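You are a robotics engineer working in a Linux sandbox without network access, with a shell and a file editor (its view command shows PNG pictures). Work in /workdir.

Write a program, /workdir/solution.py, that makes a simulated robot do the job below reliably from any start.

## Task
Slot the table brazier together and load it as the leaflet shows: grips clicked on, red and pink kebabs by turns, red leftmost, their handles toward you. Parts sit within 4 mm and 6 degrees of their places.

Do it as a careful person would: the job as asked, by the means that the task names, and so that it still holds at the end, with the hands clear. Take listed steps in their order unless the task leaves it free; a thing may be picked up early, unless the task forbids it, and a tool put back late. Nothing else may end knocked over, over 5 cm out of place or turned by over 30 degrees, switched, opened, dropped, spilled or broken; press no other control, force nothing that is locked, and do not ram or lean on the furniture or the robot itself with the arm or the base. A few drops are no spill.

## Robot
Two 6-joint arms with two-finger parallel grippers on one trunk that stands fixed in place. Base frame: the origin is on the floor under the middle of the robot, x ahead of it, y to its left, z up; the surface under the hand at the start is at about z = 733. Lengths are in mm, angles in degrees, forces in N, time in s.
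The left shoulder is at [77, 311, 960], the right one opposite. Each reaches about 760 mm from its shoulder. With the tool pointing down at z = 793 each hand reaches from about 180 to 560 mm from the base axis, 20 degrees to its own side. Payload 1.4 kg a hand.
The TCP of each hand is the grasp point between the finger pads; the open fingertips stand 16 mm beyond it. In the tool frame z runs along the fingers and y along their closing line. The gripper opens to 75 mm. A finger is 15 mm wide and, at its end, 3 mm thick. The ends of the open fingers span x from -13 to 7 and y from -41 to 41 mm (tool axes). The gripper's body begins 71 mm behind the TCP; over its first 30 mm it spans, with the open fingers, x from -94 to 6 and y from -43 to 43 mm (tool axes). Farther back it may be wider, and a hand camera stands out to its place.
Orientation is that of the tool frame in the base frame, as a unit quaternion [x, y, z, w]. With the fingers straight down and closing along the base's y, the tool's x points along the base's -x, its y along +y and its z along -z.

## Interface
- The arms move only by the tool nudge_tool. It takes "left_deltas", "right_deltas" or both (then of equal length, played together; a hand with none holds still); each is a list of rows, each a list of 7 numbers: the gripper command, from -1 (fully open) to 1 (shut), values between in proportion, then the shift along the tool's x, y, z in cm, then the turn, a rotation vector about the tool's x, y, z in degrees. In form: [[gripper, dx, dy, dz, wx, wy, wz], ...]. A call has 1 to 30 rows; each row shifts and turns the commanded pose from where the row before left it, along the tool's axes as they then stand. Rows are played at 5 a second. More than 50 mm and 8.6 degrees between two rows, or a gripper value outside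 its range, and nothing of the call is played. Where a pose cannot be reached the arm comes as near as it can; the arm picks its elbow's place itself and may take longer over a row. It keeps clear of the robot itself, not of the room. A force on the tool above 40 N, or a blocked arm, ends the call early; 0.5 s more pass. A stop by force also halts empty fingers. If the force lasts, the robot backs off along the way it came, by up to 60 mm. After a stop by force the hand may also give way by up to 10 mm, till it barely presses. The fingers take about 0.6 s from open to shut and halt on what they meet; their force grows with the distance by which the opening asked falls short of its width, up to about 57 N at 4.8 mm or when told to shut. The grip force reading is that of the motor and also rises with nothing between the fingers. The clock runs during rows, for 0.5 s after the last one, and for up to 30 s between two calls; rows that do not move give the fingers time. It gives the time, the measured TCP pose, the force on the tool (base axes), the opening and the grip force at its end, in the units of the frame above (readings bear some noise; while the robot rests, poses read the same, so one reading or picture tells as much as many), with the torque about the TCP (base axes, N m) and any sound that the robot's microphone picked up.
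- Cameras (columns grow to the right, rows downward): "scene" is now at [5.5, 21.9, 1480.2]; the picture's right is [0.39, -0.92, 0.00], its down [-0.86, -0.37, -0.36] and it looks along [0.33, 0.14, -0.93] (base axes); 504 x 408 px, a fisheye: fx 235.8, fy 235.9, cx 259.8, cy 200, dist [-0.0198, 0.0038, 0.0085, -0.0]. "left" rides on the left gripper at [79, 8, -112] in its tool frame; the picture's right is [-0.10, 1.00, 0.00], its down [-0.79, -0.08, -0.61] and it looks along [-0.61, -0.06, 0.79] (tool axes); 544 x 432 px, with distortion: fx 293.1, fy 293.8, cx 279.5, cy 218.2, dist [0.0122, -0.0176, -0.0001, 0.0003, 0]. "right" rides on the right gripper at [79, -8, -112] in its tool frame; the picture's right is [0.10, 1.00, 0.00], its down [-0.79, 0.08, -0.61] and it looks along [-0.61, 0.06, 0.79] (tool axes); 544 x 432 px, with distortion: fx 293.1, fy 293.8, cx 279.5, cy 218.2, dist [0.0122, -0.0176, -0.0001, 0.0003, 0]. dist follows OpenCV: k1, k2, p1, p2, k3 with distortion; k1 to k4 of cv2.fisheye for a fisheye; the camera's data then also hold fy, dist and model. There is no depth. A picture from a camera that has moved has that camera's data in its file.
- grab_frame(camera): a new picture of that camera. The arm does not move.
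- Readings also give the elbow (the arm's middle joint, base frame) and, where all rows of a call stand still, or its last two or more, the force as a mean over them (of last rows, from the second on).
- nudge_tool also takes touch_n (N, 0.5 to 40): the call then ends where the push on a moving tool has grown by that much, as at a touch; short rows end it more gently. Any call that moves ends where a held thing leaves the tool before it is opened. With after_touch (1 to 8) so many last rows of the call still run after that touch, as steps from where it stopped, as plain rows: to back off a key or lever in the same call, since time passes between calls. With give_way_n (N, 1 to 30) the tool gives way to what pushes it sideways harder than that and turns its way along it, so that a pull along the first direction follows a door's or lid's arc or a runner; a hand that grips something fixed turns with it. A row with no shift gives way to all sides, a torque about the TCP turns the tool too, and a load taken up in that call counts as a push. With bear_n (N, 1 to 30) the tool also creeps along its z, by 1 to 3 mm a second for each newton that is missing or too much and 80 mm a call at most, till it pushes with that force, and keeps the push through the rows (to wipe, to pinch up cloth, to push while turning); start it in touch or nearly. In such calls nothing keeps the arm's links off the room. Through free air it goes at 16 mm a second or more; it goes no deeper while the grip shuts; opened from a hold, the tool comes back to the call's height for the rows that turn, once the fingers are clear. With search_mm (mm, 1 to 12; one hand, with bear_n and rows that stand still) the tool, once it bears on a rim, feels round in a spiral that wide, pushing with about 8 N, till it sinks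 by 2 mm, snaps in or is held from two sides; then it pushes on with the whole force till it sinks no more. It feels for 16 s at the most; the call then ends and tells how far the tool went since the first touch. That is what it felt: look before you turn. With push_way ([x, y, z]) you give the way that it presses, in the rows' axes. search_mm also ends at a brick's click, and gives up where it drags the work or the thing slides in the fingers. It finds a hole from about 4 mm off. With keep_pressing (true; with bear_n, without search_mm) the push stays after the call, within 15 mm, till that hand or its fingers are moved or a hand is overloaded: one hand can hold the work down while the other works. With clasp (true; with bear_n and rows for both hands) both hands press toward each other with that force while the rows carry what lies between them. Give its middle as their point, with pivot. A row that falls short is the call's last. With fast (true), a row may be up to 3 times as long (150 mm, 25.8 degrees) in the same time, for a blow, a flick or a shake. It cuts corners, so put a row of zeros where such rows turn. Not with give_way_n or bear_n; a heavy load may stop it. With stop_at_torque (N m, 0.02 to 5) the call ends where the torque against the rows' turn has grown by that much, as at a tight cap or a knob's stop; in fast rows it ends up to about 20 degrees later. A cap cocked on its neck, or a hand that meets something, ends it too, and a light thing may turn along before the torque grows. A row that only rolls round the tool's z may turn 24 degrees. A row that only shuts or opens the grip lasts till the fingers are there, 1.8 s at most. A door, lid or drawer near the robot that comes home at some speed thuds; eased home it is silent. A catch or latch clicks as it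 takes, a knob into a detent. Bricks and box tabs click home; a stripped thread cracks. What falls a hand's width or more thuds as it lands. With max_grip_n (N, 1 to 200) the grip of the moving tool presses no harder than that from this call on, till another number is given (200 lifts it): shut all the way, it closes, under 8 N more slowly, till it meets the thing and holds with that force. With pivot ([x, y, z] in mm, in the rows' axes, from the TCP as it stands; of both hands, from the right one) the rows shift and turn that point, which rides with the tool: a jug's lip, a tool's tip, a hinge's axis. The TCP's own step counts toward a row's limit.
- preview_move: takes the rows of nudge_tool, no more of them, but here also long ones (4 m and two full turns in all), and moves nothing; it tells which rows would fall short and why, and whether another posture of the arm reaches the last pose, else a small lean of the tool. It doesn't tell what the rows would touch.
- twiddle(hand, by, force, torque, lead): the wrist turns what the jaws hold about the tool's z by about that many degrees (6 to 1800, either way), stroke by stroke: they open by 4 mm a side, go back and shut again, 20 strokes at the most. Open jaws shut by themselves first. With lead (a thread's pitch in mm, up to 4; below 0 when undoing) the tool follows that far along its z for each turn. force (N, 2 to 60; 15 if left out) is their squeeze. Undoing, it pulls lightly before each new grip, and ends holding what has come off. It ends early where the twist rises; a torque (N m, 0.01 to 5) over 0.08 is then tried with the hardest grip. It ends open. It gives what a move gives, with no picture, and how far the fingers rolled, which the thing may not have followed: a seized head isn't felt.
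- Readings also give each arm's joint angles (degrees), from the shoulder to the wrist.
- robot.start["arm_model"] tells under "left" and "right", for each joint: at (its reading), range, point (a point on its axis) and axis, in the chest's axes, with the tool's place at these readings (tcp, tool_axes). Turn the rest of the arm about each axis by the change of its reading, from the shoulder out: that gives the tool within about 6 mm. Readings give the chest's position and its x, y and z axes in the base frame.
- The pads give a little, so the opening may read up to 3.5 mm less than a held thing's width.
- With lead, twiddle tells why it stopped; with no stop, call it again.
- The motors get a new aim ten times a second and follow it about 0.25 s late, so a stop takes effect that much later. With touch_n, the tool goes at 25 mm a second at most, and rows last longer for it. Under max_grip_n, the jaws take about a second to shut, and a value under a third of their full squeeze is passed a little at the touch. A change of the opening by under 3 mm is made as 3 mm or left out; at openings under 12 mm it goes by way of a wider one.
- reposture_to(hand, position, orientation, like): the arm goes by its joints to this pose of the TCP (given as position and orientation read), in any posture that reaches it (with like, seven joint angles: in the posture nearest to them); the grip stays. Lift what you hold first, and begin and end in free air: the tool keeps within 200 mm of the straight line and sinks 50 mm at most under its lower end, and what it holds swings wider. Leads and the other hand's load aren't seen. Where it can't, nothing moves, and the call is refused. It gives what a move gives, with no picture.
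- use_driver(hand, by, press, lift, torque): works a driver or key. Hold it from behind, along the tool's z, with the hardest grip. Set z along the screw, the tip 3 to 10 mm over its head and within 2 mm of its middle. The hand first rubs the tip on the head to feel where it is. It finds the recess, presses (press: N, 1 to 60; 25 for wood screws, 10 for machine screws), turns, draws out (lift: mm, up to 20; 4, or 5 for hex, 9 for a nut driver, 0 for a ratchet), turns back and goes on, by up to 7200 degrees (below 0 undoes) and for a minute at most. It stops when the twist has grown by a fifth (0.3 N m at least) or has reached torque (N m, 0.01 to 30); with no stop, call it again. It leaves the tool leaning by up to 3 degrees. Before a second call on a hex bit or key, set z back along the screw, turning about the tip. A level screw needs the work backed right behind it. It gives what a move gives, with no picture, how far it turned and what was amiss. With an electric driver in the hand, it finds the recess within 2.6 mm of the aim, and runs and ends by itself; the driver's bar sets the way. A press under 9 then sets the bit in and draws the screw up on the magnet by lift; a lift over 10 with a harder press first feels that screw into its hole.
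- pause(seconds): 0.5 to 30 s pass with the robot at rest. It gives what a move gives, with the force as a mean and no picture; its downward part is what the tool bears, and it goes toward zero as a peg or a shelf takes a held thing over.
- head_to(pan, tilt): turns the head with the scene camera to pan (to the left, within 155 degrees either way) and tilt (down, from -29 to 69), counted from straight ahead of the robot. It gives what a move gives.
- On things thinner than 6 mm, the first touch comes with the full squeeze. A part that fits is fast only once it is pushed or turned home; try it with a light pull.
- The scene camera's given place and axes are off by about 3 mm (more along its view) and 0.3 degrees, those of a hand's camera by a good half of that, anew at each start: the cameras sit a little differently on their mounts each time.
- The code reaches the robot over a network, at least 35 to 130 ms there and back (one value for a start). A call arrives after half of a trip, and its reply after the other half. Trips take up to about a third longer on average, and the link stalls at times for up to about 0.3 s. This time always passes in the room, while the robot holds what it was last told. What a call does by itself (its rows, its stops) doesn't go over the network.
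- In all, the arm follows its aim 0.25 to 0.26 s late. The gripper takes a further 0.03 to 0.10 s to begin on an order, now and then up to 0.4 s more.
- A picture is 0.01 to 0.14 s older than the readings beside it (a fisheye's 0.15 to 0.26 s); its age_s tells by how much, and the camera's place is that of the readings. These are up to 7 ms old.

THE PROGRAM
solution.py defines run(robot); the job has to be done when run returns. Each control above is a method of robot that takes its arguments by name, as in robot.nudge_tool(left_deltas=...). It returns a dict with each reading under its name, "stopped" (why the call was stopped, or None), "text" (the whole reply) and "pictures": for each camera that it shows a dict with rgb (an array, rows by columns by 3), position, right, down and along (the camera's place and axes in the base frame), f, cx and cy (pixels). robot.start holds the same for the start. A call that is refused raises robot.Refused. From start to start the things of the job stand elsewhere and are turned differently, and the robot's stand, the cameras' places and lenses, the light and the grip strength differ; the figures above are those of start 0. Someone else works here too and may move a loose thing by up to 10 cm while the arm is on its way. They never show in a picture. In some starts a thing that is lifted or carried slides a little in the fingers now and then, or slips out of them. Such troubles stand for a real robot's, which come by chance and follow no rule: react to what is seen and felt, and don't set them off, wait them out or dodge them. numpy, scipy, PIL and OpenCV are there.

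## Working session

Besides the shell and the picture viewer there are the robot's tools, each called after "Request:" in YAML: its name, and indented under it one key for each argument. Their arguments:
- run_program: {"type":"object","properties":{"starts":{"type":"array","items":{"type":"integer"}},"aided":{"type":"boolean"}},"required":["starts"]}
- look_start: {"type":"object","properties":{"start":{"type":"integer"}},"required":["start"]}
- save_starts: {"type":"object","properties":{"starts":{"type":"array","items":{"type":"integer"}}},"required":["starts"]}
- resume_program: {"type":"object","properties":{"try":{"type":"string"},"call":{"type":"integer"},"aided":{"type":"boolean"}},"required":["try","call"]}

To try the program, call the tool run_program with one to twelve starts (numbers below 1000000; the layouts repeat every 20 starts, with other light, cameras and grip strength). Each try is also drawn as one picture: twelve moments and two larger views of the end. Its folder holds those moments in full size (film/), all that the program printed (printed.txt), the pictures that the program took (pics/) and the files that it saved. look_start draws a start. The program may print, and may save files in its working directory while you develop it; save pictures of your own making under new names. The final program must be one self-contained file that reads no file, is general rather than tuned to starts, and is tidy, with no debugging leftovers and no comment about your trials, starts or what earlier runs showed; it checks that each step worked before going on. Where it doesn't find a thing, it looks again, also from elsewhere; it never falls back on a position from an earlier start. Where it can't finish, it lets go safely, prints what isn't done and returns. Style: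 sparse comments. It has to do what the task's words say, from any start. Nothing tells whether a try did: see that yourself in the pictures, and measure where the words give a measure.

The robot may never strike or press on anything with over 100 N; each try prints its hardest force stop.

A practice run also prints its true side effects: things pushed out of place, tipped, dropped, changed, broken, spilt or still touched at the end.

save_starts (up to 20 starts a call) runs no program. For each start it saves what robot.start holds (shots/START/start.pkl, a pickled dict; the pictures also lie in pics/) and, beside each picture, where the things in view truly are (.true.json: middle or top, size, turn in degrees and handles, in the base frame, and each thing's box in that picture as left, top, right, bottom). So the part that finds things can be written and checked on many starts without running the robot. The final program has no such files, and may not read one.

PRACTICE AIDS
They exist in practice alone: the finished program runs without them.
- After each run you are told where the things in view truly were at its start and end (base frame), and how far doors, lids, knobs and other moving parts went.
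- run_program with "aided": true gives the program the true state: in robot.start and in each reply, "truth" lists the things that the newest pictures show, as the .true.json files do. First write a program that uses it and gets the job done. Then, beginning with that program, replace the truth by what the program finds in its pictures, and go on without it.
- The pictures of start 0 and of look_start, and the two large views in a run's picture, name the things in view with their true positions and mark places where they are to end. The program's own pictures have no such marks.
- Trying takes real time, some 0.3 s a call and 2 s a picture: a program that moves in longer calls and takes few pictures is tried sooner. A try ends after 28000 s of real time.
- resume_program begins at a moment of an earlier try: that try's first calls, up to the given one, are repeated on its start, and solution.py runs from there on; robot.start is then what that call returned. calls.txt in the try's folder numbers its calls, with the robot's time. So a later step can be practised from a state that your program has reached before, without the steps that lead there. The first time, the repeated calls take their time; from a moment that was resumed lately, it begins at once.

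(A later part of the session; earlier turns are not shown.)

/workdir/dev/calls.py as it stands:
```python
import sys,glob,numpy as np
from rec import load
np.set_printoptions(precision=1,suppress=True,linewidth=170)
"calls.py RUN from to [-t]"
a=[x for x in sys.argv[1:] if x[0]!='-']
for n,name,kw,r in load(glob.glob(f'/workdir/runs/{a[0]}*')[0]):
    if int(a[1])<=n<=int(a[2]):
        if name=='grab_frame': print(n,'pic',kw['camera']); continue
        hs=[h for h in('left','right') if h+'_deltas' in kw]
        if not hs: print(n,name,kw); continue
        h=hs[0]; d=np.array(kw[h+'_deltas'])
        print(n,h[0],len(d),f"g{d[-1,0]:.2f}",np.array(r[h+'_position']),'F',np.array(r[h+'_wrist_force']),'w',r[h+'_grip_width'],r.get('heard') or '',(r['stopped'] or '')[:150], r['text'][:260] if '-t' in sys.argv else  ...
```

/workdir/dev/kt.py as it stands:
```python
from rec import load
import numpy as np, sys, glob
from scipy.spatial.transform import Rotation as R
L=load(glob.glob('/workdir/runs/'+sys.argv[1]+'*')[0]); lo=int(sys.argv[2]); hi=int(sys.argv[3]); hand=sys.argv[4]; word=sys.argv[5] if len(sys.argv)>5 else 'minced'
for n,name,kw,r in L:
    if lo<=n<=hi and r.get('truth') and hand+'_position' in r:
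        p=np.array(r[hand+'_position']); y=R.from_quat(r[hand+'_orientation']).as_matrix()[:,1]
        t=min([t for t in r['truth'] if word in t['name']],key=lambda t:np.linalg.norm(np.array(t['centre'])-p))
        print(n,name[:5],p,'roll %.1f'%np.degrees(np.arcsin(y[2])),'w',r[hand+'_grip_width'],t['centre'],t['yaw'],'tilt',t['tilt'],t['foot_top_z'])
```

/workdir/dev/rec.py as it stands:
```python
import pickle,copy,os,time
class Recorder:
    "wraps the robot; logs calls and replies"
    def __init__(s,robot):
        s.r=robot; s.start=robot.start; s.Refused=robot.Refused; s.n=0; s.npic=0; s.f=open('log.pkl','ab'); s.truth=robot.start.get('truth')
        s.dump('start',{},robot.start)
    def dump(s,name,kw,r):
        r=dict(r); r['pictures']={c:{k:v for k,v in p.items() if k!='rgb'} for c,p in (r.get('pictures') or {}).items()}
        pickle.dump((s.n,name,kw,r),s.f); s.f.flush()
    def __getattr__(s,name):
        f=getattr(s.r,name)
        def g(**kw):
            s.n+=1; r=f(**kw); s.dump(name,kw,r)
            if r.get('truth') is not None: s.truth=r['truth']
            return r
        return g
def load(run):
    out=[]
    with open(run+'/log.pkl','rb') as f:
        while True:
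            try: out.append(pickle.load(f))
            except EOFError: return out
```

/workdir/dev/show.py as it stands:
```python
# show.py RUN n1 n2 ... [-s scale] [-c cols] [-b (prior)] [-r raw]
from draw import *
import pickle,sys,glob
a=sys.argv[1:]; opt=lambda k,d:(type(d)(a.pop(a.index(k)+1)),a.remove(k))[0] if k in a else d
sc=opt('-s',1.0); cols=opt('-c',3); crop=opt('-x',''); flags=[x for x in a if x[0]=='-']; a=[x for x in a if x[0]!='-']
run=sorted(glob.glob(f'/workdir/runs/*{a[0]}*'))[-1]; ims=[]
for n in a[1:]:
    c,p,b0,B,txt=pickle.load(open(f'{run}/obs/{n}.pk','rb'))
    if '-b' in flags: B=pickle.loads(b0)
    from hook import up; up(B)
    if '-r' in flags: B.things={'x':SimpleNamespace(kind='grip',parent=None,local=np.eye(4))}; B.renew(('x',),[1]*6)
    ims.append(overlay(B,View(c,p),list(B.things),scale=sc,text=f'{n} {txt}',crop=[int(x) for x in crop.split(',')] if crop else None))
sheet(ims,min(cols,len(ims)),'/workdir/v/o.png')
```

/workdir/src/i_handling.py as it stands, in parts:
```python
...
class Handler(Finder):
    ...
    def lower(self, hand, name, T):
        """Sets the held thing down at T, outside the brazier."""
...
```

Request:
run_program:
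  starts: [220,221,222,223,224,225]
  aided: true

```text
start 220: the program ran to its end; ended at 1021 s after 624 calls; force stops 0; side effects: none; picture: runs/059_start220/film.png
truly, at the start (base frame, mm): brazier base middle [517.0, 103.0, 747.0], turned -98.0 degrees; brazier end plate middle [729.0, 313.0, 762.0], turned 85.0 degrees; notched side plate middle [440.0, 430.0, 776.0], turned -90.0 degrees; brazier end plate middle [605.0, 430.0, 801.0], turned -90.0 degrees; notched side plate middle [495.0, 430.0, 776.0], turned -90.0 degrees; coal grate middle [313.0, 433.0, 749.0], turned 81.0 degrees; charcoal briquette middle [309.0, 244.0, 749.0], turned 134.0 degrees; charcoal briquette middle [319.0, -65.0, 749.0], turned 107.0 degrees; lamb cube kebab middle [556.0, -162.0, 751.0], turned -100.0 degrees; minced kebab middle [539.0, -254.0, 751.0], turned -100.0 degrees; lamb cube kebab middle [547.0, -208.0, 751.0], turned -100.0 degrees; minced kebab middle [513.0, -393.0, 751.0], turned -100.0 degrees; lamb cube kebab middle [522.0, -347.0, 751.0], turned -100.0 degrees; minced kebab middle [530.0, -301.0, 751.0], turned -100.0 degrees; wooden carrying grip middle [314.0, -158.0, 739.0], turned 44.0 degrees; wooden carrying grip middle [311.0, -246.0, 739.0], turned 115.0 degrees
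truly, at the end (base frame, mm): brazier base middle [483.0, 71.0, 747.0], turned -90.0 degrees; brazier end plate middle [482.0, -50.0, 804.0], turned 0.0 degrees; notched side plate middle [418.0, 71.0, 808.0], turned 90.0 degrees; brazier end plate middle [483.0, 193.0, 803.0], turned 180.0 degrees; notched side plate middle [548.0, 71.0, 808.0], turned 90.0 degrees; coal grate middle [483.0, 72.0, 791.0], turned 90.0 degrees; charcoal briquette middle [483.0, 2.0, 795.0], turned 90.0 degrees; charcoal briquette middle [483.0, 141.0, 795.0], turned 90.0 degrees; lamb cube kebab middle [448.0, 166.0, 839.0], turned -90.0 degrees; minced kebab middle [446.0, -24.0, 839.0], turned -90.0 degrees; lamb cube kebab middle [449.0, 15.0, 839.0], turned -90.0 degrees; minced kebab middle [448.0, 53.0, 839.0], turned -90.0 degrees; lamb cube kebab middle [449.0, 91.0, 839.0], turned -90.0 degrees; minced kebab middle [449.0, 129.0, 839.0], turned -90.0 degrees; wooden carrying grip middle [483.0, 193.0, 863.0], turned 180.0 degrees; wooden carrying grip middle [482.0, -50.0, 863.0], turned 0.0 degrees
setback: lost sight of base
setback: pink_kebab1 has slipped out of the fingers
setback: pink_kebab2 has slipped out of the fingers
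setback: missed pink_kebab2
the brazier is assembled and loaded

start 221: the program ran to its end; ended at 1335 s after 756 calls; force stops 0; side effects: none; picture: runs/059_start221/film.png
truly, at the start (base frame, mm): brazier base middle [561.0, -34.0, 747.0], turned 95.0 degrees; brazier end plate middle [550.0, 280.0, 801.0], turned -90.0 degrees; notched side plate middle [440.0, 280.0, 776.0], turned -90.0 degrees; brazier end plate middle [642.0, 371.0, 745.0], turned -62.0 degrees; notched side plate middle [495.0, 280.0, 776.0], turned -90.0 degrees; coal grate middle [350.0, 221.0, 749.0], turned -89.0 degrees; charcoal briquette middle [336.0, -72.0, 749.0], turned 138.0 degrees; charcoal briquette middle [283.0, -157.0, 749.0], turned -166.0 degrees; lamb cube kebab middle [503.0, -303.0, 751.0], turned -83.0 degrees; minced kebab middle [515.0, -397.0, 751.0], turned -83.0 degrees; lamb cube kebab middle [509.0, -350.0, 751.0], turned -83.0 degrees; minced kebab middle [532.0, -537.0, 751.0], turned -83.0 degrees; lamb cube kebab middle [526.0, -490.0, 751.0], turned -83.0 degrees; minced kebab middle [520.0, -443.0, 751.0], turned -83.0 degrees; wooden carrying grip middle [376.0, -173.0, 739.0], turned -2.0 degrees; wooden carrying grip middle [323.0, -462.0, 746.0], turned -102.0 degrees
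truly, at the end (base frame, mm): brazier base middle [467.0, -65.0, 747.0], turned 90.0 degrees; brazier end plate middle [468.0, 57.0, 803.0], turned 180.0 degrees; notched side plate middle [402.0, -64.0, 808.0], turned -90.0 degrees; brazier end plate middle [466.0, -187.0, 803.0], turned 0.0 degrees; notched side plate middle [532.0, -66.0, 808.0], turned -91.0 degrees; coal grate middle [468.0, -65.0, 791.0], turned -90.0 degrees; charcoal briquette middle [468.0, 3.0, 795.0], turned 90.0 degrees; charcoal briquette middle [465.0, -133.0, 795.0], turned -90.0 degrees; lamb cube kebab middle [432.0, 30.0, 839.0], turned -91.0 degrees; minced kebab middle [433.0, -7.0, 839.0], turned -91.0 degrees; lamb cube kebab middle [433.0, -46.0, 839.0], turned -90.0 degrees; minced kebab middle [432.0, -159.0, 839.0], turned -91.0 degrees; lamb cube kebab middle [432.0, -121.0, 839.0], turned -91.0 degrees; minced kebab middle [432.0, -83.0, 839.0], turned -91.0 degrees; wooden carrying grip middle [466.0, -187.0, 863.0], turned -1.0 degrees; wooden carrying grip middle [468.0, 57.0, 863.0], turned -1.0 degrees
setback: lost sight of briquette1
setback: briquette1 has slipped out of the fingers
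setback: briquette1 has slipped out of the fingers
setback: side_plate1 has slipped out of the fingers
setback: red_kebab3 has slipped out of the fingers
setback: pink_kebab2 has slipped out of the fingers
setback: pink_kebab1 has slipped out of the fingers
setback: pink_kebab3 has slipped out of the fingers
setback: pink_kebab3 has slipped out of the fingers
the brazier is assembled and loaded

start 222: the program ran to its end; ended at 891 s after 557 calls; force stops 0; side effects: none; picture: runs/059_start222/film.png
truly, at the start (base frame, mm): brazier base middle [454.0, 22.0, 747.0], turned -91.0 degrees; brazier end plate middle [500.0, 330.0, 801.0], turned -90.0 degrees; notched side plate middle [390.0, 330.0, 776.0], turned -90.0 degrees; brazier end plate middle [630.0, 291.0, 750.0], turned 16.0 degrees; notched side plate middle [445.0, 330.0, 776.0], turned -90.0 degrees; coal grate middle [290.0, 341.0, 749.0], turned 95.0 degrees; charcoal briquette middle [255.0, -1.0, 749.0], turned -130.0 degrees; charcoal briquette middle [251.0, -118.0, 749.0], turned 87.0 degrees; lamb cube kebab middle [434.0, -199.0, 751.0], turned -84.0 degrees; minced kebab middle [444.0, -293.0, 751.0], turned -84.0 degrees; lamb cube kebab middle [439.0, -246.0, 751.0], turned -84.0 degrees; minced kebab middle [458.0, -433.0, 751.0], turned -84.0 degrees; lamb cube kebab middle [453.0, -386.0, 751.0], turned -84.0 degrees; minced kebab middle [449.0, -340.0, 751.0], turned -84.0 degrees; wooden carrying grip middle [236.0, -213.0, 739.0], turned -39.0 degrees; wooden carrying grip middle [243.0, -406.0, 746.0], turned -109.0 degrees
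truly, at the end (base frame, mm): brazier base middle [454.0, 22.0, 747.0], turned -91.0 degrees; brazier end plate middle [455.0, 144.0, 803.0], turned 179.0 degrees; notched side plate middle [389.0, 23.0, 808.0], turned 89.0 degrees; brazier end plate middle [453.0, -100.0, 803.0], turned -1.0 degrees; notched side plate middle [519.0, 21.0, 808.0], turned 89.0 degrees; coal grate middle [453.0, 21.0, 791.0], turned 89.0 degrees; charcoal briquette middle [453.0, -46.0, 795.0], turned -91.0 degrees; charcoal briquette middle [455.0, 89.0, 795.0], turned 89.0 degrees; lamb cube kebab middle [418.0, 42.0, 839.0], turned -91.0 degrees; minced kebab middle [418.0, -72.0, 839.0], turned -91.0 degrees; lamb cube kebab middle [417.0, -35.0, 839.0], turned -91.0 degrees; minced kebab middle [421.0, 79.0, 839.0], turned -91.0 degrees; lamb cube kebab middle [418.0, 118.0, 839.0], turned 89.0 degrees; minced kebab middle [418.0, 4.0, 839.0], turned -91.0 degrees; wooden carrying grip middle [455.0, 143.0, 863.0], turned 179.0 degrees; wooden carrying grip middle [453.0, -100.0, 863.0], turned -1.0 degrees
setback: red_kebab3 has slipped out of the fingers
setback: pink_kebab3 has slipped out of the fingers
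the brazier is assembled and loaded

start 223: the program ran to its end; ended at 1064 s after 620 calls; force stops 0; side effects: none; picture: runs/059_start223/film.png
truly, at the start (base frame, mm): brazier base middle [513.0, 92.0, 747.0], turned -85.0 degrees; brazier end plate middle [550.0, 430.0, 801.0], turned -90.0 degrees; notched side plate middle [440.0, 430.0, 776.0], turned -90.0 degrees; brazier end plate middle [753.0, 436.0, 744.0], turned 102.0 degrees; notched side plate middle [495.0, 430.0, 776.0], turned -90.0 degrees; coal grate middle [336.0, 510.0, 749.0], turned -81.0 degrees; charcoal briquette middle [292.0, 153.0, 749.0], turned -103.0 degrees; charcoal briquette middle [337.0, -21.0, 749.0], turned 74.0 degrees; lamb cube kebab middle [525.0, -166.0, 751.0], turned -92.0 degrees; minced kebab middle [522.0, -260.0, 751.0], turned -92.0 degrees; lamb cube kebab middle [524.0, -213.0, 751.0], turned -92.0 degrees; minced kebab middle [518.0, -401.0, 751.0], turned -92.0 degrees; lamb cube kebab middle [519.0, -354.0, 751.0], turned -92.0 degrees; minced kebab middle [521.0, -307.0, 751.0], turned -92.0 degrees; wooden carrying grip middle [293.0, -122.0, 739.0], turned -77.0 degrees; wooden carrying grip middle [299.0, -209.0, 739.0], turned 103.0 degrees
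truly, at the end (base frame, mm): brazier base middle [493.0, 59.0, 747.0], turned -82.0 degrees; brazier end plate middle [478.0, 180.0, 804.0], turned -172.0 degrees; notched side plate middle [428.0, 51.0, 808.0], turned 97.0 degrees; brazier end plate middle [508.0, -62.0, 803.0], turned -173.0 degrees; notched side plate middle [557.0, 68.0, 808.0], turned 97.0 degrees; coal grate middle [493.0, 59.0, 791.0], turned -83.0 degrees; charcoal briquette middle [500.0, -9.0, 795.0], turned -83.0 degrees; charcoal briquette middle [484.0, 127.0, 795.0], turned 97.0 degrees; lamb cube kebab middle [466.0, -1.0, 839.0], turned -83.0 degrees; minced kebab middle [461.0, 36.0, 839.0], turned -82.0 degrees; lamb cube kebab middle [446.0, 150.0, 839.0], turned -83.0 degrees; minced kebab middle [468.0, -41.0, 839.0], turned 97.0 degrees; lamb cube kebab middle [457.0, 74.0, 839.0], turned -83.0 degrees; minced kebab middle [450.0, 111.0, 839.0], turned -83.0 degrees; wooden carrying grip middle [478.0, 180.0, 863.0], turned -173.0 degrees; wooden carrying grip middle [508.0, -61.0, 863.0], turned 7.0 degrees
setback: lost sight of briquette1
setback: red_kebab2 has slipped out of the fingers
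setback: pink_kebab3 has slipped out of the fingers
setback: pink_kebab2 has slipped out of the fingers
the brazier is assembled and loaded

start 224: the program ran to its end; ended at 1115 s after 670 calls; force stops 0; side effects: mangal minced broken; picture: runs/059_start224/film.png
truly, at the start (base frame, mm): brazier base middle [465.0, 123.0, 747.0], turned -91.0 degrees; brazier end plate middle [500.0, 430.0, 801.0], turned -90.0 degrees; notched side plate middle [390.0, 430.0, 776.0], turned -90.0 degrees; brazier end plate middle [630.0, 481.0, 746.0], turned -94.0 degrees; notched side plate middle [445.0, 430.0, 776.0], turned -90.0 degrees; coal grate middle [283.0, 442.0, 749.0], turned 91.0 degrees; charcoal briquette middle [315.0, 184.0, 749.0], turned 100.0 degrees; charcoal briquette middle [272.0, 39.0, 749.0], turned 71.0 degrees; lamb cube kebab middle [463.0, -146.0, 751.0], turned -103.0 degrees; minced kebab middle [441.0, -237.0, 751.0], turned -103.0 degrees; lamb cube kebab middle [452.0, -192.0, 751.0], turned -103.0 degrees; minced kebab middle [409.0, -375.0, 751.0], turned -103.0 degrees; lamb cube kebab middle [420.0, -329.0, 751.0], turned -103.0 degrees; minced kebab middle [430.0, -283.0, 751.0], turned -103.0 degrees; wooden carrying grip middle [223.0, -168.0, 739.0], turned 86.0 degrees; wooden carrying grip middle [216.0, -277.0, 739.0], turned 103.0 degrees
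truly, at the end (base frame, mm): brazier base middle [480.0, 90.0, 747.0], turned -84.0 degrees; brazier end plate middle [467.0, 212.0, 803.0], turned -174.0 degrees; notched side plate middle [415.0, 84.0, 809.0], turned 96.0 degrees; brazier end plate middle [492.0, -30.0, 804.0], turned 6.0 degrees; notched side plate middle [544.0, 97.0, 809.0], turned -84.0 degrees; coal grate middle [479.0, 91.0, 791.0], turned 96.0 degrees; charcoal briquette middle [486.0, 23.0, 794.0], turned 96.0 degrees; charcoal briquette middle [473.0, 159.0, 795.0], turned 96.0 degrees; lamb cube kebab middle [436.0, 182.0, 839.0], turned -84.0 degrees; minced kebab middle [439.0, 143.0, 839.0], turned -84.0 degrees; lamb cube kebab middle [443.0, 106.0, 839.0], turned -84.0 degrees; minced kebab middle [454.0, -8.0, 839.0], turned -84.0 degrees; lamb cube kebab middle [451.0, 31.0, 839.0], turned -84.0 degrees; minced kebab middle [448.0, 68.0, 839.0], turned -84.0 degrees; wooden carrying grip middle [467.0, 212.0, 863.0], turned -175.0 degrees; wooden carrying grip middle [492.0, -29.0, 863.0], turned -174.0 degrees
setback: red_kebab1 has slipped out of the fingers
setback: pink_kebab3 has slipped out of the fingers
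setback: pink_kebab1 has slipped out of the fingers
the brazier is assembled and loaded

start 225: the program ran to its end; ended at 1005 s after 612 calls; force stops 0; side effects: none; picture: runs/059_start225/film.png
truly, at the start (base frame, mm): brazier base middle [483.0, -2.0, 747.0], turned -91.0 degrees; brazier end plate middle [550.0, 330.0, 801.0], turned -90.0 degrees; notched side plate middle [440.0, 330.0, 776.0], turned -90.0 degrees; brazier end plate middle [671.0, 305.0, 745.0], turned -112.0 degrees; notched side plate middle [495.0, 330.0, 776.0], turned -90.0 degrees; coal grate middle [337.0, 457.0, 749.0], turned 88.0 degrees; charcoal briquette middle [307.0, 209.0, 749.0], turned -43.0 degrees; charcoal briquette middle [294.0, -56.0, 749.0], turned -149.0 degrees; lamb cube kebab middle [477.0, -258.0, 751.0], turned -81.0 degrees; minced kebab middle [492.0, -351.0, 751.0], turned -81.0 degrees; lamb cube kebab middle [484.0, -305.0, 751.0], turned -81.0 degrees; minced kebab middle [514.0, -490.0, 751.0], turned -81.0 degrees; lamb cube kebab middle [507.0, -444.0, 751.0], turned -81.0 degrees; minced kebab middle [499.0, -398.0, 751.0], turned -81.0 degrees; wooden carrying grip middle [276.0, -195.0, 739.0], turned -100.0 degrees; wooden carrying grip middle [298.0, -383.0, 739.0], turned -98.0 degrees
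truly, at the end (base frame, mm): brazier base middle [462.0, -1.0, 747.0], turned -78.0 degrees; brazier end plate middle [437.0, 118.0, 803.0], turned -168.0 degrees; notched side plate middle [398.0, -14.0, 808.0], turned 102.0 degrees; brazier end plate middle [487.0, -120.0, 803.0], turned 12.0 degrees; notched side plate middle [525.0, 12.0, 808.0], turned 102.0 degrees; coal grate middle [461.0, -2.0, 791.0], turned 102.0 degrees; charcoal briquette middle [448.0, 66.0, 795.0], turned -78.0 degrees; charcoal briquette middle [476.0, -67.0, 795.0], turned -78.0 degrees; lamb cube kebab middle [423.0, 10.0, 839.0], turned -78.0 degrees; minced kebab middle [414.0, 48.0, 839.0], turned -78.0 degrees; lamb cube kebab middle [408.0, 84.0, 839.0], turned -78.0 degrees; minced kebab middle [447.0, -102.0, 839.0], turned -78.0 degrees; lamb cube kebab middle [441.0, -64.0, 839.0], turned -78.0 degrees; minced kebab middle [430.0, -28.0, 839.0], turned -78.0 degrees; wooden carrying grip middle [487.0, -120.0, 863.0], turned 12.0 degrees; wooden carrying grip middle [437.0, 118.0, 863.0], turned -168.0 degrees
briquette2 does not sit right
setback: pink_kebab2 has slipped out of the fingers
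setback: pink_kebab3 has slipped out of the fingers
the brazier is assembled and loaded
```

```bash
cd /workdir/dev; python3 lg.py 059_start224 -p | grep -v "^  \[" | awk '/pink_kebab/ && !s {s=1} s' | cut -c1-170 | grep -v "^  File\|^    [a-z~^]\|^Traceback\|^  Traceback" | head -90
```

```text
  choose ('right', 'pink_kebab2') edge [-46.5 0. 6.6 0. 140. 0. ] 6.5
  at grasp [-0.8 0.7 1.2]
  closed 23.0 [1.5 -0.8 0.4 -0.1 0.2 0.3]
  in hand 23.0 [1.1 0.1 0.7 -0.3 -0.7 0.2]
CK 547 r2 clock 905 t=1113
  put pink_kebab2 right ('pink_kebab', 0) [4.2]
  blind [0.3 1.6 16.7 0. 0. -0.1]
  mouth [0.9 1.3 14.8 0.1 1.1 -0.1] [0.8 0.4 0.4 0.9 0.2 0.2]
  down [0.3 -0.7 -1.5 0. 0. -0.1] [0.4 -0.6 -0. ]
  placed [0.2 -0.4 0.1 0.2 -0. -0. ]
CK 561 p2 clock 926 t=1149
  choose ('right', 'pink_kebab3') edge [-24.5 0. 7.2 0. 148. 0. ] 4.6
  at grasp [-0.3 -0. -0.4]
  closed 24.0 [0.4 -0.2 -0.6 0.2 -0.2 -0.1]
  in hand 24.0 [0.2 0. -0.2 -0.1 -1.4 0.2]
CK 571 p2 clock 942 t=1166
  put pink_kebab3 right ('pink_kebab', 1) [3.1]
  DROP ['pink_kebab3'] [497.9 -113.7 883.1]
  !! f_motion.Setback: pink_kebab3 has slipped out of the fingers carry_on:34 carry_on:312 put:36 put:226 go:265 travel:256 follow:220 play:47 jaws:286 play:50 play:33
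  fallen pink_kebab3 [499.8 -114.2 884. ] 3 [538. -90. 754. -1. 4. -8.] 0.65 [538. -90. 754. -1. 4. -8.] 0.65 [538. -90. 754. -0. 4. -8.] 0.65 [538. -90. 753. -1. 5. -8.]
CK 587 p2 clock 974 p3:5/44 t=1202
  choose ('right', 'pink_kebab3') edge [-24.1 0. 14.4 0. 164. 0. ] 11.0
  at grasp [-0.7 0.8 -0.3]
  closed 24.0 [-0.5 0.1 -1.6 -0. 0. 0.2]
  in hand 24.0 [-0.1 0.1 -2.4 1.4 0. 0.7]
CK 596 p2 clock 990 p3:7/67 t=1218
  put pink_kebab3 right ('pink_kebab', 1) [3.1 inf]
  blind [0.8 0.9 17.9 20.6 -0. -0. ]
  mouth [-0.3 0.8 19.1 20.3 -0.3 -0.1] [0.3 0.4 0.5 1.2 0.2 0.3]
  down [0.7 3.4 4.8 21.7 0.1 -0.3] [0.6 1.8 3.8]
  blind [1.3 2.4 18.6 21.3 0.4 -0.3]
  mouth [1.8 1.1 18.2 21.8 2.2 -1.4] [2.3 0.8 3.9 1.8 4.1 0.6]
  down [0.4 2. 5.2 21.5 0.2 -0.2] [0.4 0.3 4.2]
  blind [1.5 2.5 19.3 21.4 0.4 -0.2]
  mouth [2.7 3.9 16.7 22. 1. 0.3] [0.3 0.5 2. 1.6 0.8 0.3]
  down [0.4 2.7 2.9 21.2 0. 0. ] [0.4 1. 1.9]
  placed [1.6 0.4 0.1 0.3 -0.3 -0.3]
CK 618 p3 clock 1019 t=1272
  choose ('right', 'pink_kebab1') edge [-48.4 0. 6.7 0. 132. 0. ] 6.9
  at grasp [0.7 -0.3 -0.2]
  closed 23.5 [0.9 0.2 -1.7 0.1 0.3 0.1]
  in hand 23.5 [-0.4 0.1 -0.8 -0.1 -0. 0.2]
CK 627 p3 clock 1036 t=1288
  put pink_kebab1 right ('pink_kebab', 2) [3.5]
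  DROP ['pink_kebab1'] [468.7 -300. 828. ]
  !! f_motion.Setback: pink_kebab1 has slipped out of the fingers carry_on:34 carry_on:312 put:36 put:226 go:265 travel:256 follow:220 play:47 jaws:286 play:50 play:33
  fallen pink_kebab1 [465.6 -310.6 749.3] 3 [502. -311. 753. -0. -0. 0.] 0.78
CK 644 p3 clock 1065 t=1316
  choose ('right', 'pink_kebab1') edge [-48.9 0. 12.7 0. 148. 0. ] 10.1
  at grasp [-0.9 -0.2 -0.6]
  closed 23.0 [1.4 0.6 -0.6 0.2 0.2 0.1]
  in hand 23.0 [2.8 -0. 0.5 0.8 -1.7 -0.1]
CK 652 p3 clock 1080 t=1329
  put pink_kebab1 right ('pink_kebab', 2) [inf 3.2]
  blind [-0.4 -1.1 18.6 -20.7 0.1 -0.1]
  mouth [-0.5 -1.6 16.6 -20.1 1.3 -0.1] [0.8 0.4 0.6 0.9 0.4 0.2]
  down [0.9 -0.8 1.9 -21.2 -0.4 0. ] [0.8 0.8 0.6]
  placed [0.7 0.1 0.3 -0.3 -0. -0.1]
CK 664 p1 clock 1099 t=1356
  check red_kebab2 18 0.8 [0.7 0.1 0.4 0.1 -0.1 -0.3]
  check red_kebab3 13 0.81 [0.8 0. 0.3 -3.9 -0.2 0.2]
  check pink_kebab2 11 0.99 [0. -0.8 0.6 -0.2 -0.1 -0. ]
  check grip1 13 0.81 [-0. -0.5 0.1 0.2 0.4 -0.4]
  check grip2 11 0.86 [0.1 -0.2 -0.2 1.4 -0. 0.3]
  check red_kebab1 7 0.89 [1.4 0.7 0.6 -0.5 -0.3 -0. ]
  check pink_kebab3 15 0.94 [1.7 -0.3 0.1 0.2 -0.1 -0.1]
  check pink_kebab1 19 0.81 [-0.2 -0.9 0.6 0.2 0.2 -0.5]
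  check red_kebab2 14 0.9 [0.6 0.3 0.4 0.3 0.1 -0.4]
  check red_kebab3 20 0.89 [0.9 0. -0.1 -3.2 -0.3 0.1]
  check pink_kebab2 19 0.94 [0.4 -0.5 0.6 -1.9 -0.7 -0.1]
  check grip1 15 0.85 [-0. -0.6 -0.1 0.2 0.2 -0.4]
  check grip2 8 0.82 [0.1 -0.3 -0.1 1.4 -0.1 0.2]
  check red_kebab1 24 0.87 [1.7 1. 0. -2.2 -0. -0.5]
  check pink_kebab3 18 0.8 [1.8 -0.3 0. 1. 0.1 -0.2]
  check pink_kebab1 13 0.94 [-0.2 -0.9 0.5 0.3 0. -0.3]
CK 670 end t=1369
```

```bash
cd /workdir/dev; python3 - <<'EOF'
from rec import load
L=load('/workdir/runs/059_start224')
keys=set()
for n,name,kw,r in L:
    for t in r.get('truth') or []:
        k=tuple(sorted(t))
        if k not in keys: keys.add(k); print(n,t)
    if 'microphone' in r.get('text','') or 'sound' in r: 
        s=[l for l in r['text'].split('\n') if 'microph' in l or 'sound' in l.lower()]
        print(n,name,s)
EOF
```

```text
0 {'name': 'brazier base', 'centre': [465.0, 123.0, 747.0], 'size': [300.0, 205.0, 29.0], 'yaw': -91.0, 'tilt': 0, 'foot_top_z': [733.0, 762.0]}
```

```bash
cd /workdir/dev; python3 kt.py 059_start224 571 618 right | cut -c1-150; python3 calls.py 059_start224 586 618 | cut -c1-120; python3 lg.py 059_start224 587 618 -p | grep "^  \["
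```

```text
572 nudge [ 507.7 -119.1  886.5] roll -9.6 w 24.0 [493.0, -114.0, 882.0] -93.0 tilt 10 [857.0, 908.0]
573 nudge [ 508.5 -118.8  887.5] roll -9.9 w 54.0 [500.0, -85.0, 753.0] -10.0 tilt 90 [730.0, 776.0]
574 nudge [ 509.6 -119.7  887.5] roll -9.9 w 0.0 [500.0, -85.0, 753.0] -9.0 tilt 90 [730.0, 776.0]
575 nudge [ 511.4 -119.4  889.1] roll -9.8 w 0.0 [500.0, -85.0, 753.0] -9.0 tilt 90 [730.0, 776.0]
576 nudge [ 510.6 -119.6  888.4] roll -9.8 w 16.1 [500.0, -85.0, 753.0] -9.0 tilt 90 [730.0, 776.0]
577 nudge [ 166.2 -396.  1001.3] roll 0.2 w 16.1 [409.0, -375.0, 751.0] -103.0 tilt 0 [737.0, 765.0]
578 head_ [ 166.2 -396.  1001.3] roll 0.2 w 16.1 [409.0, -375.0, 751.0] -103.0 tilt 0 [737.0, 765.0]
580 nudge [ 166.2 -395.9 1001.3] roll 0.2 w 16.1 [409.0, -375.0, 751.0] -103.0 tilt 0 [737.0, 765.0]
581 nudge [ 165.5 -396.1 1001.5] roll 0.3 w 4.1 [409.0, -375.0, 751.0] -103.0 tilt 0 [737.0, 765.0]
582 nudge [ 408.3 -122.   936.3] roll -4.4 w 4.1 [500.0, -85.0, 753.0] -9.0 tilt 90 [730.0, 776.0]
584 nudge [ 429.9 -176.  1002.9] roll -21.6 w 4.1 [500.0, -85.0, 753.0] -9.0 tilt 90 [730.0, 776.0]
586 nudge [496.8 -82.5 936.4] roll 8.5 w 4.1 [500.0, -85.0, 753.0] -9.0 tilt 90 [730.0, 776.0]
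588 nudge [496.9 -82.5 936.3] roll 8.6 w 31.9 [500.0, -85.0, 753.0] -9.0 tilt 90 [730.0, 776.0]
589 nudge [511.6 -91.1 803.4] roll -1.9 w 31.9 [500.0, -85.0, 753.0] -9.0 tilt 90 [730.0, 776.0]
591 nudge [509.6 -90.1 800. ] roll -2.1 w 31.9 [500.0, -85.0, 753.0] -9.0 tilt 90 [730.0, 776.0]
592 nudge [509.9 -91.  780.9] roll -2.3 w 31.9 [500.0, -85.0, 753.0] -9.0 tilt 90 [730.0, 776.0]
593 nudge [511.5 -89.8 769.4] roll -2.2 w 31.9 [500.0, -85.0, 753.0] -9.0 tilt 90 [730.0, 776.0]
594 nudge [512.  -90.8 768. ] roll -2.2 w 24.0 [499.0, -86.0, 751.0] 15.0 tilt 91 [731.0, 771.0]
595 nudge [511.8 -91.2 809.8] roll -2.2 w 24.0 [499.0, -87.0, 792.0] 16.0 tilt 91 [771.0, 812.0]
597 nudge [460.2  60.8 897. ] roll 21.3 w 24.0 [446.0, 72.0, 882.0] -88.0 tilt 68 [859.0, 904.0]
599 nudge [460.3  60.9 896.9] roll 21.3 w 24.0 [447.0, 72.0, 882.0] -88.0 tilt 68 [859.0, 904.0]
600 nudge [462.8  61.3 866.8] roll 21.5 w 24.0 [448.0, 73.0, 852.0] -87.0 tilt 68 [830.0, 873.0]
603 nudge [463.4  62.1 864.6] roll 22.3 w 24.0 [449.0, 74.0, 849.0] -85.0 tilt 67 [829.0, 869.0]
604 nudge [463.6  64.  852.6] roll 23.0 w 19.7 [450.0, 72.0, 843.0] -84.0 tilt 67 [825.0, 861.0]
605 nudge [464.3  62.9 866.6] roll 22.5 w 19.7 [450.0, 71.0, 855.0] -83.0 tilt 68 [836.0, 874.0]
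608 nudge [462.9  62.2 865.1] roll 21.3 w 19.7 [449.0, 70.0, 853.0] -89.0 tilt 69 [830.0, 876.0]
609 nudge [462.7  63.2 852.2] roll 22.1 w 19.7 [449.0, 70.0, 844.0] -87.0 tilt 68 [822.0, 866.0]
610 nudge [463.8  63.7 866.4] roll 22.0 w 19.7 [450.0, 71.0, 856.0] -87.0 tilt 68 [835.0, 878.0]
613 nudge [462.   60.9 867.2] roll 20.8 w 19.7 [448.0, 68.0, 857.0] -90.0 tilt 69 [833.0, 881.0]
614 nudge [461.5  62.5 852. ] roll 21.1 w 19.7 [448.0, 69.0, 844.0] -87.0 tilt 69 [822.0, 865.0]
615 nudge [461.5  62.  852.9] roll 21.0 w 19.7 [448.0, 69.0, 844.0] -87.0 tilt 69 [823.0, 865.0]
616 nudge [461.7  62.5 853.3] roll 21.0 w 31.7 [448.0, 69.0, 843.0] -83.0 tilt 51 [823.0, 862.0]
617 nudge [462.6  46.5 889.7] roll 21.0 w 31.7 [448.0, 68.0, 839.0] -84.0 tilt 0 [825.0, 853.0]
586 r 25 g0.89 [496.8 -82.5 936.4] F [ 1.7 -0.4  1.6] w 4.1   
587 pic right
588 r 1 g0.15 [496.9 -82.5 936.3] F [-4.2 -1.4 -1.5] w 31.9   
589 r 10 g0.15 [511.6 -91.1 803.4] F [-1.2 -1.8  1.7] w 31.9   
590 pic right
591 r 2 g0.15 [509.6 -90.1 800. ] F [ 0.1 -0.3  1.3] w 31.9   
592 r 3 g0.15 [509.9 -91.  780.9] F [3.4 1.5 1. ] w 31.9   
593 r 3 g0.15 [511.5 -89.8 769.4] F [-0.4  0.3  1. ] w 31.9   
594 r 1 g1.00 [512.  -90.8 768. ] F [-11.2  -4.1   0.1] w 24.0   
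595 r 7 g1.00 [511.8 -91.2 809.8] F [ 2.4 -0.3 -3.2] w 24.0   
596 pic right
597 r 15 g1.00 [460.2  60.8 897. ] F [-6.1 -3.2 -2. ] w 24.0   
598 pic right
599 l 20 g0.89 [382.2 172.3 962.3] F [2.4 1.1 2.1] w 4.1   
600 r 6 g1.00 [462.8  61.3 866.8] F [ 0.5  0.5 -0.1] w 24.0   
601 pic right
602 pic left
603 r 2 g1.00 [463.4  62.1 864.6] F [3.6 2.1 0.6] w 24.0   
604 r 6 g1.00 [463.6  64.  852.6] F [1.5 0.  4.9] w 19.7   
605 r 3 g1.00 [464.3  62.9 866.6] F [-0.6 -0.2 -3.3] w 19.7   
606 pic right
607 pic left
608 r 2 g1.00 [462.9  62.2 865.1] F [ 0.5  0.4 -2.9] w 19.7   
609 r 6 g1.00 [462.7  63.2 852.2] F [-0.4 -1.2  7.7] w 19.7   
610 r 3 g1.00 [463.8  63.7 866.4] F [-2.3 -0.5 -2.8] w 19.7   
611 pic right
612 pic left
613 r 2 g1.00 [462.   60.9 867.2] F [ 7.   4.4 -2.2] w 19.7   
614 r 6 g1.00 [461.5  62.5 852. ] F [-2.5 -1.7  3.5] w 19.7   
615 r 3 g1.00 [461.5  62.  852.9] F [-0.4 -1.1 -1.6] w 19.7   
616 r 1 g0.15 [461.7  62.5 853.3] F [-4.3 -4.3 -0.5] w 31.7   
617 r 6 g0.15 [462.6  46.5 889.7] F [9.2 7.  1. ] w 31.7   
618 pic left
  [587] R T:14/93/1.6 g2:16/100/2.1 p1:12/92/0.2 S2:23/84/2.1
  [590] R g2:18/78/2.1 T:9/100/1.0 E1:27/89/2.2 p3*:17/81/0.6
  [596] R g2:20/84/2.3 T:10/99/0.7 E1:27/92/0.8 p3*:22/63/1.5
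  [598] R G:74/79/1.8 S1:64/83/1.5 g2:20/78/1.7 p3*:21/62/0.3 B*:0/0/0.0
  [601] R S1:83/84/2.4 G:45/76/1.1 g1:18/67/1.0 p3*:20/69/0.2 B*:0/0/0.0
  [602] L T:13/85/0.8 p1:17/83/0.5 r3:22/90/0.9 p3*:24/59/1.2 B*:0/0/0.0
  [606] R S1:83/83/4.0 G:48/83/0.6 g1:18/94/1.0 p3*:17/76/1.2 B*:0/0/0.0
  [607] L r3:23/88/0.4 T:13/91/0.3 p1:17/87/0.3 p3*:24/54/0.8 B*:0/0/0.0
  [611] R S1:82/85/1.5 G:48/84/0.4 g2:18/78/1.6 p3*:21/75/0.9 B*:0/0/0.0
  [612] L T:13/88/0.4 r3:23/81/0.4 p1:17/81/0.3 p3*:24/56/0.9 B*:0/0/0.0
  [618] L r2:21/76/0.4 r3:23/88/0.4 T:13/85/0.3 p3*:23/92/1.3
```

```bash
cd /workdir/dev; for s in 220 221 222 223 224 225; do echo == $s; python3 lg.py 059_start$s -p | grep -E "^  (down|choose.*kebab|put.*kebab)" | awk '/choose/{c=$0} /put/{p=$0} /down/{ if ($0 ~ / -?(19|2[0-4])\.[0-9]? /) print c "\n" p "\n" $0}' ; done | cut -c1-120; sed -n '/def relax/,/^$/p;/def glide/,/def park/p;/def follow/,/def travel/p' ../src/f_motion.py
```

```text
== 220
  choose ('right', 'pink_kebab1') edge [-24.1 0. 14.4 0. 164. 0. ] 8.4
  put pink_kebab1 right ('pink_kebab', 1) [2.5 inf]
  down [-0. 2. 1. 21.3 0. 0.2] [-0. 0.2 -0. ]
  choose ('left', 'pink_kebab2') edge [-48.9 0. 12.7 0. 148. 0. ] 10.4
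  put pink_kebab2 left ('pink_kebab', 2) [inf 2.8]
  down [0.5 -2.4 0.3 -21. -0.1 -0.1] [0.5 -0.8 -0.8]
== 221
  choose ('right', 'red_kebab3') flat [-125.7 0. 5. 0. 172. 0. ] 1.2
  put red_kebab3 right ('red_kebab', 2) [0.5 0.7]
  down [1.3 0.4 1.1 20.9 -0.2 -0.1] [1.3 -0.9 -0.2]
  choose ('right', 'pink_kebab2') edge [-24.1 0. 14.4 0. 164. 0. ] 8.0
  put pink_kebab2 right ('pink_kebab', 0) [2.6 inf]
  down [0.6 1.7 1. 21.1 0.2 -0.2] [0.6 0.2 0.1]
  choose ('right', 'pink_kebab1') edge [-22.8 0. 9.6 0. 164. 0. ] 4.6
  put pink_kebab1 right ('pink_kebab', 1) [2.6 3.2]
  down [0.4 1. 1.3 20.9 -0. 0. ] [0.3 -0.6 0.3]
  choose ('right', 'pink_kebab3') edge [-43.1 0. 14.9 0. 172. 0. ] 9.2
  put pink_kebab3 right ('pink_kebab', 2) [inf 2.9]
  down [-0. -2.4 2.1 -21.1 0.1 0.1] [0.1 -0.8 1.2]
== 222
  choose ('right', 'red_kebab3') flat [-126.4 0. 4.8 0. 164. 0. ] 2.5
  put red_kebab3 right ('red_kebab', 0) [0.6 inf]
  down [0.2 1.3 2.1 21. -0. 0.2] [0.2 -0.7 0.9]
  choose ('right', 'pink_kebab3') edge [-21.4 0. 9.9 0. 172. 0. ] 4.1
  put pink_kebab3 right ('pink_kebab', 1) [2.6 inf]
  down [-0.8 1.2 0.6 21.1 0.2 -0.3] [-0.7 -0.3 -0.3]
== 223
  choose ('right', 'red_kebab2') flat [-112.7 0. 5. 0. 172. 0. ] 0.8
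  put red_kebab2 right ('red_kebab', 1) [0.6 inf]
  down [0.4 2.3 0.8 21.4 0. -0.1] [0.3 1. -0.1]
  choose ('right', 'pink_kebab3') edge [-24.1 0. 14.4 0. 164. 0. ] 8.6
  put pink_kebab3 right ('pink_kebab', 1) [2.8 inf]
  down [0.1 0.6 1.3 21. 0. -0. ] [0.2 -0.9 0.3]
  choose ('right', 'pink_kebab2') edge [-47.1 0. 13.7 0. 156. 0. ] 9.3
  put pink_kebab2 right ('pink_kebab', 2) [inf 3.]
  down [-0.5 -2.4 1.6 -20.9 0.1 -0.1] [-0.4 -0.8 0.7]
== 224
  choose ('right', 'red_kebab1') flat [-114.3 0. 5.1 0. 156. 0. ] 2.0
  put red_kebab1 right ('red_kebab', 0) [1. inf]
  down [0.5 0.5 1.5 20.9 -0.1 -0.2] [0.5 -0.8 0.4]
  choose ('right', 'pink_kebab3') edge [-24.1 0. 14.4 0. 164. 0. ] 11.0
  put pink_kebab3 right ('pink_kebab', 1) [3.1 inf]
  down [0.7 3.4 4.8 21.7 0.1 -0.3] [0.6 1.8 3.8]
  choose ('right', 'pink_kebab3') edge [-24.1 0. 14.4 0. 164. 0. ] 11.0
  put pink_kebab3 right ('pink_kebab', 1) [3.1 inf]
  down [0.4 2. 5.2 21.5 0.2 -0.2] [0.4 0.3 4.2]
  choose ('right', 'pink_kebab3') edge [-24.1 0. 14.4 0. 164. 0. ] 11.0
  put pink_kebab3 right ('pink_kebab', 1) [3.1 inf]
  down [0.4 2.7 2.9 21.2 0. 0. ] [0.4 1. 1.9]
  choose ('right', 'pink_kebab1') edge [-48.9 0. 12.7 0. 148. 0. ] 10.1
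  put pink_kebab1 right ('pink_kebab', 2) [inf 3.2]
  down [0.9 -0.8 1.9 -21.2 -0.4 0. ] [0.8 0.8 0.6]
== 225
  choose ('right', 'pink_kebab2') edge [-42.4 0. 9.9 0. 172. 0. ] 4.7
  put pink_kebab2 right ('pink_kebab', 0) [2.6 inf]
  down [-1.2 2. 1.6 21.1 -0.2 -0.2] [-1.4 0.2 0.6]
  choose ('right', 'pink_kebab3') edge [-45.1 0. 14.4 0. 164. 0. ] 9.0
  put pink_kebab3 right ('pink_kebab', 2) [inf 2.6]
  down [0.7 -1.9 0.8 -20.7 -0.3 -0. ] [0.7 -0.3 -0.3]
    def follow(self, hand, path, speed=220.0, contact=False, **options):
        """Moves through motor angles, leading each joint by its friction. In contact the lag is kept."""
        knots = [self.aim[hand]] + list(path)
        dense = np.vstack([np.linspace(a, b, 30)[k > 0:] for k, (a, b) in enumerate(zip(knots, knots[1:]))])
        tools = forward(hand, dense)
        far, angle = gap(tools[:-1], tools[1:])
        rows = np.r_[0, np.cumsum(np.maximum(far / (speed / 5), angle / min(7.0, speed / 15)) + 1e-6)]
        steps = np.ones(int(rows[-1]) + 1)
        if len(steps) > 2:
            steps = np.r_[0.5, steps, 0.4]
        marks = np.r_[0, np.cumsum(steps), steps.sum()] * rows[-1] / steps.sum()
        joints = np.column_stack([np.interp(marks, rows, column) for column in dense.T])
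        drags = [self.drag[hand]]
        for step in np.diff(joints, axis=0):
            drags.append(np.clip(drags[-1] + 4 * step, -JOINT_FRICTION, JOINT_FRICTION))
        commands = joints + drags + self.lead(hand, joints)
        commands[0] = self.command[hand]
        commands[1:] = np.clip(commands[1:], *LIMITS)
        self.aim[hand], self.drag[hand], self.command[hand] = joints[-1], drags[-1], commands[-1]
        stopped = self.play(hand, commands, **options)
        if not contact and not stopped:
            miss = 0.75 * (self.aim[hand] - self.belief.joints[hand])
            self.aim[hand] = self.aim[hand] - miss
            if self.belief.held(hand):
                self.trim[hand] = self.trim[hand] + miss
            else:
                self.command[hand] = self.command[hand] - miss
        return stopped

    def relax(self, hand):
    def relax(self, hand):
        """Ends all pushing and bearing, so that the hand stays put when it lets go."""
        """Ends all pushing and bearing, so that the hand stays put when it lets go."""
        self.aim[hand], self.trim[hand], self.drag[hand] = self.belief.joints[hand], np.zeros(6), np.zeros(6)
        self.aim[hand], self.trim[hand], self.drag[hand] = self.belief.joints[hand], np.zeros(6), np.zeros(6)
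        self.play(hand, np.linspace(self.command[hand], self.aim[hand], 4))
        self.play(hand, np.linspace(self.command[hand], self.aim[hand], 4))
        self.command[hand] = self.aim[hand]
        self.command[hand] = self.aim[hand]


    def lag(self, hand):
        """How far the tool stands from where it was sent."""
        return self.tool[hand][:3, 3] - forward(hand, self.aim[hand])[:3, 3]

    def settle(self, hand, T, within=1.2, tries=3):
        """Takes out what the soft joints leave between the tool and T."""
        for _ in range(tries):
            A = self.belief.pose(hand)
            if max(norm((A - T)[:3, 3] * (1, 1, 0.5)), 2 * gap(A, T)[1]) < within:
                break
            if self.follow(hand, [self.belief.solve(hand, T)[0]], 60):
                raise Setback("the hand met something")

    def travel(self, hand, goal, margin=22.0):
    def glide(self, hand, T, speed=80.0, within=None, **options):
        """Straight move. Returns why it was stopped, or None."""
        A = self.belief.true_tool(hand, self.aim[hand])
        step = to_vector(inv(A) @ T)
        shares = np.linspace(0, 1, int(norm(step[:3]) / 15 + norm(step[3:]) / 6) + 2)[1:]
        path, spare = self.belief.solve(hand, A @ from_vector(shares[:, None] * step))
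        if spare.min() < -1.5:
            raise Setback("out of reach")
        stopped = self.follow(hand, path, speed, **options)
        if within and not stopped:
            self.settle(hand, T, within)
        return stopped

    def jaws(self, hand, opening, force=200):
        self.asked[hand] = float(np.clip(opening, 0, 75))
        self.play(hand, np.zeros((2, 6)), max_grip_n=force)
        return self.belief.opening[hand]
```

```bash
cd /workdir/dev; python3 show.py 059_start224 596 601 602 618 -s 1.4 -c 2
```

```text
(no output)
```

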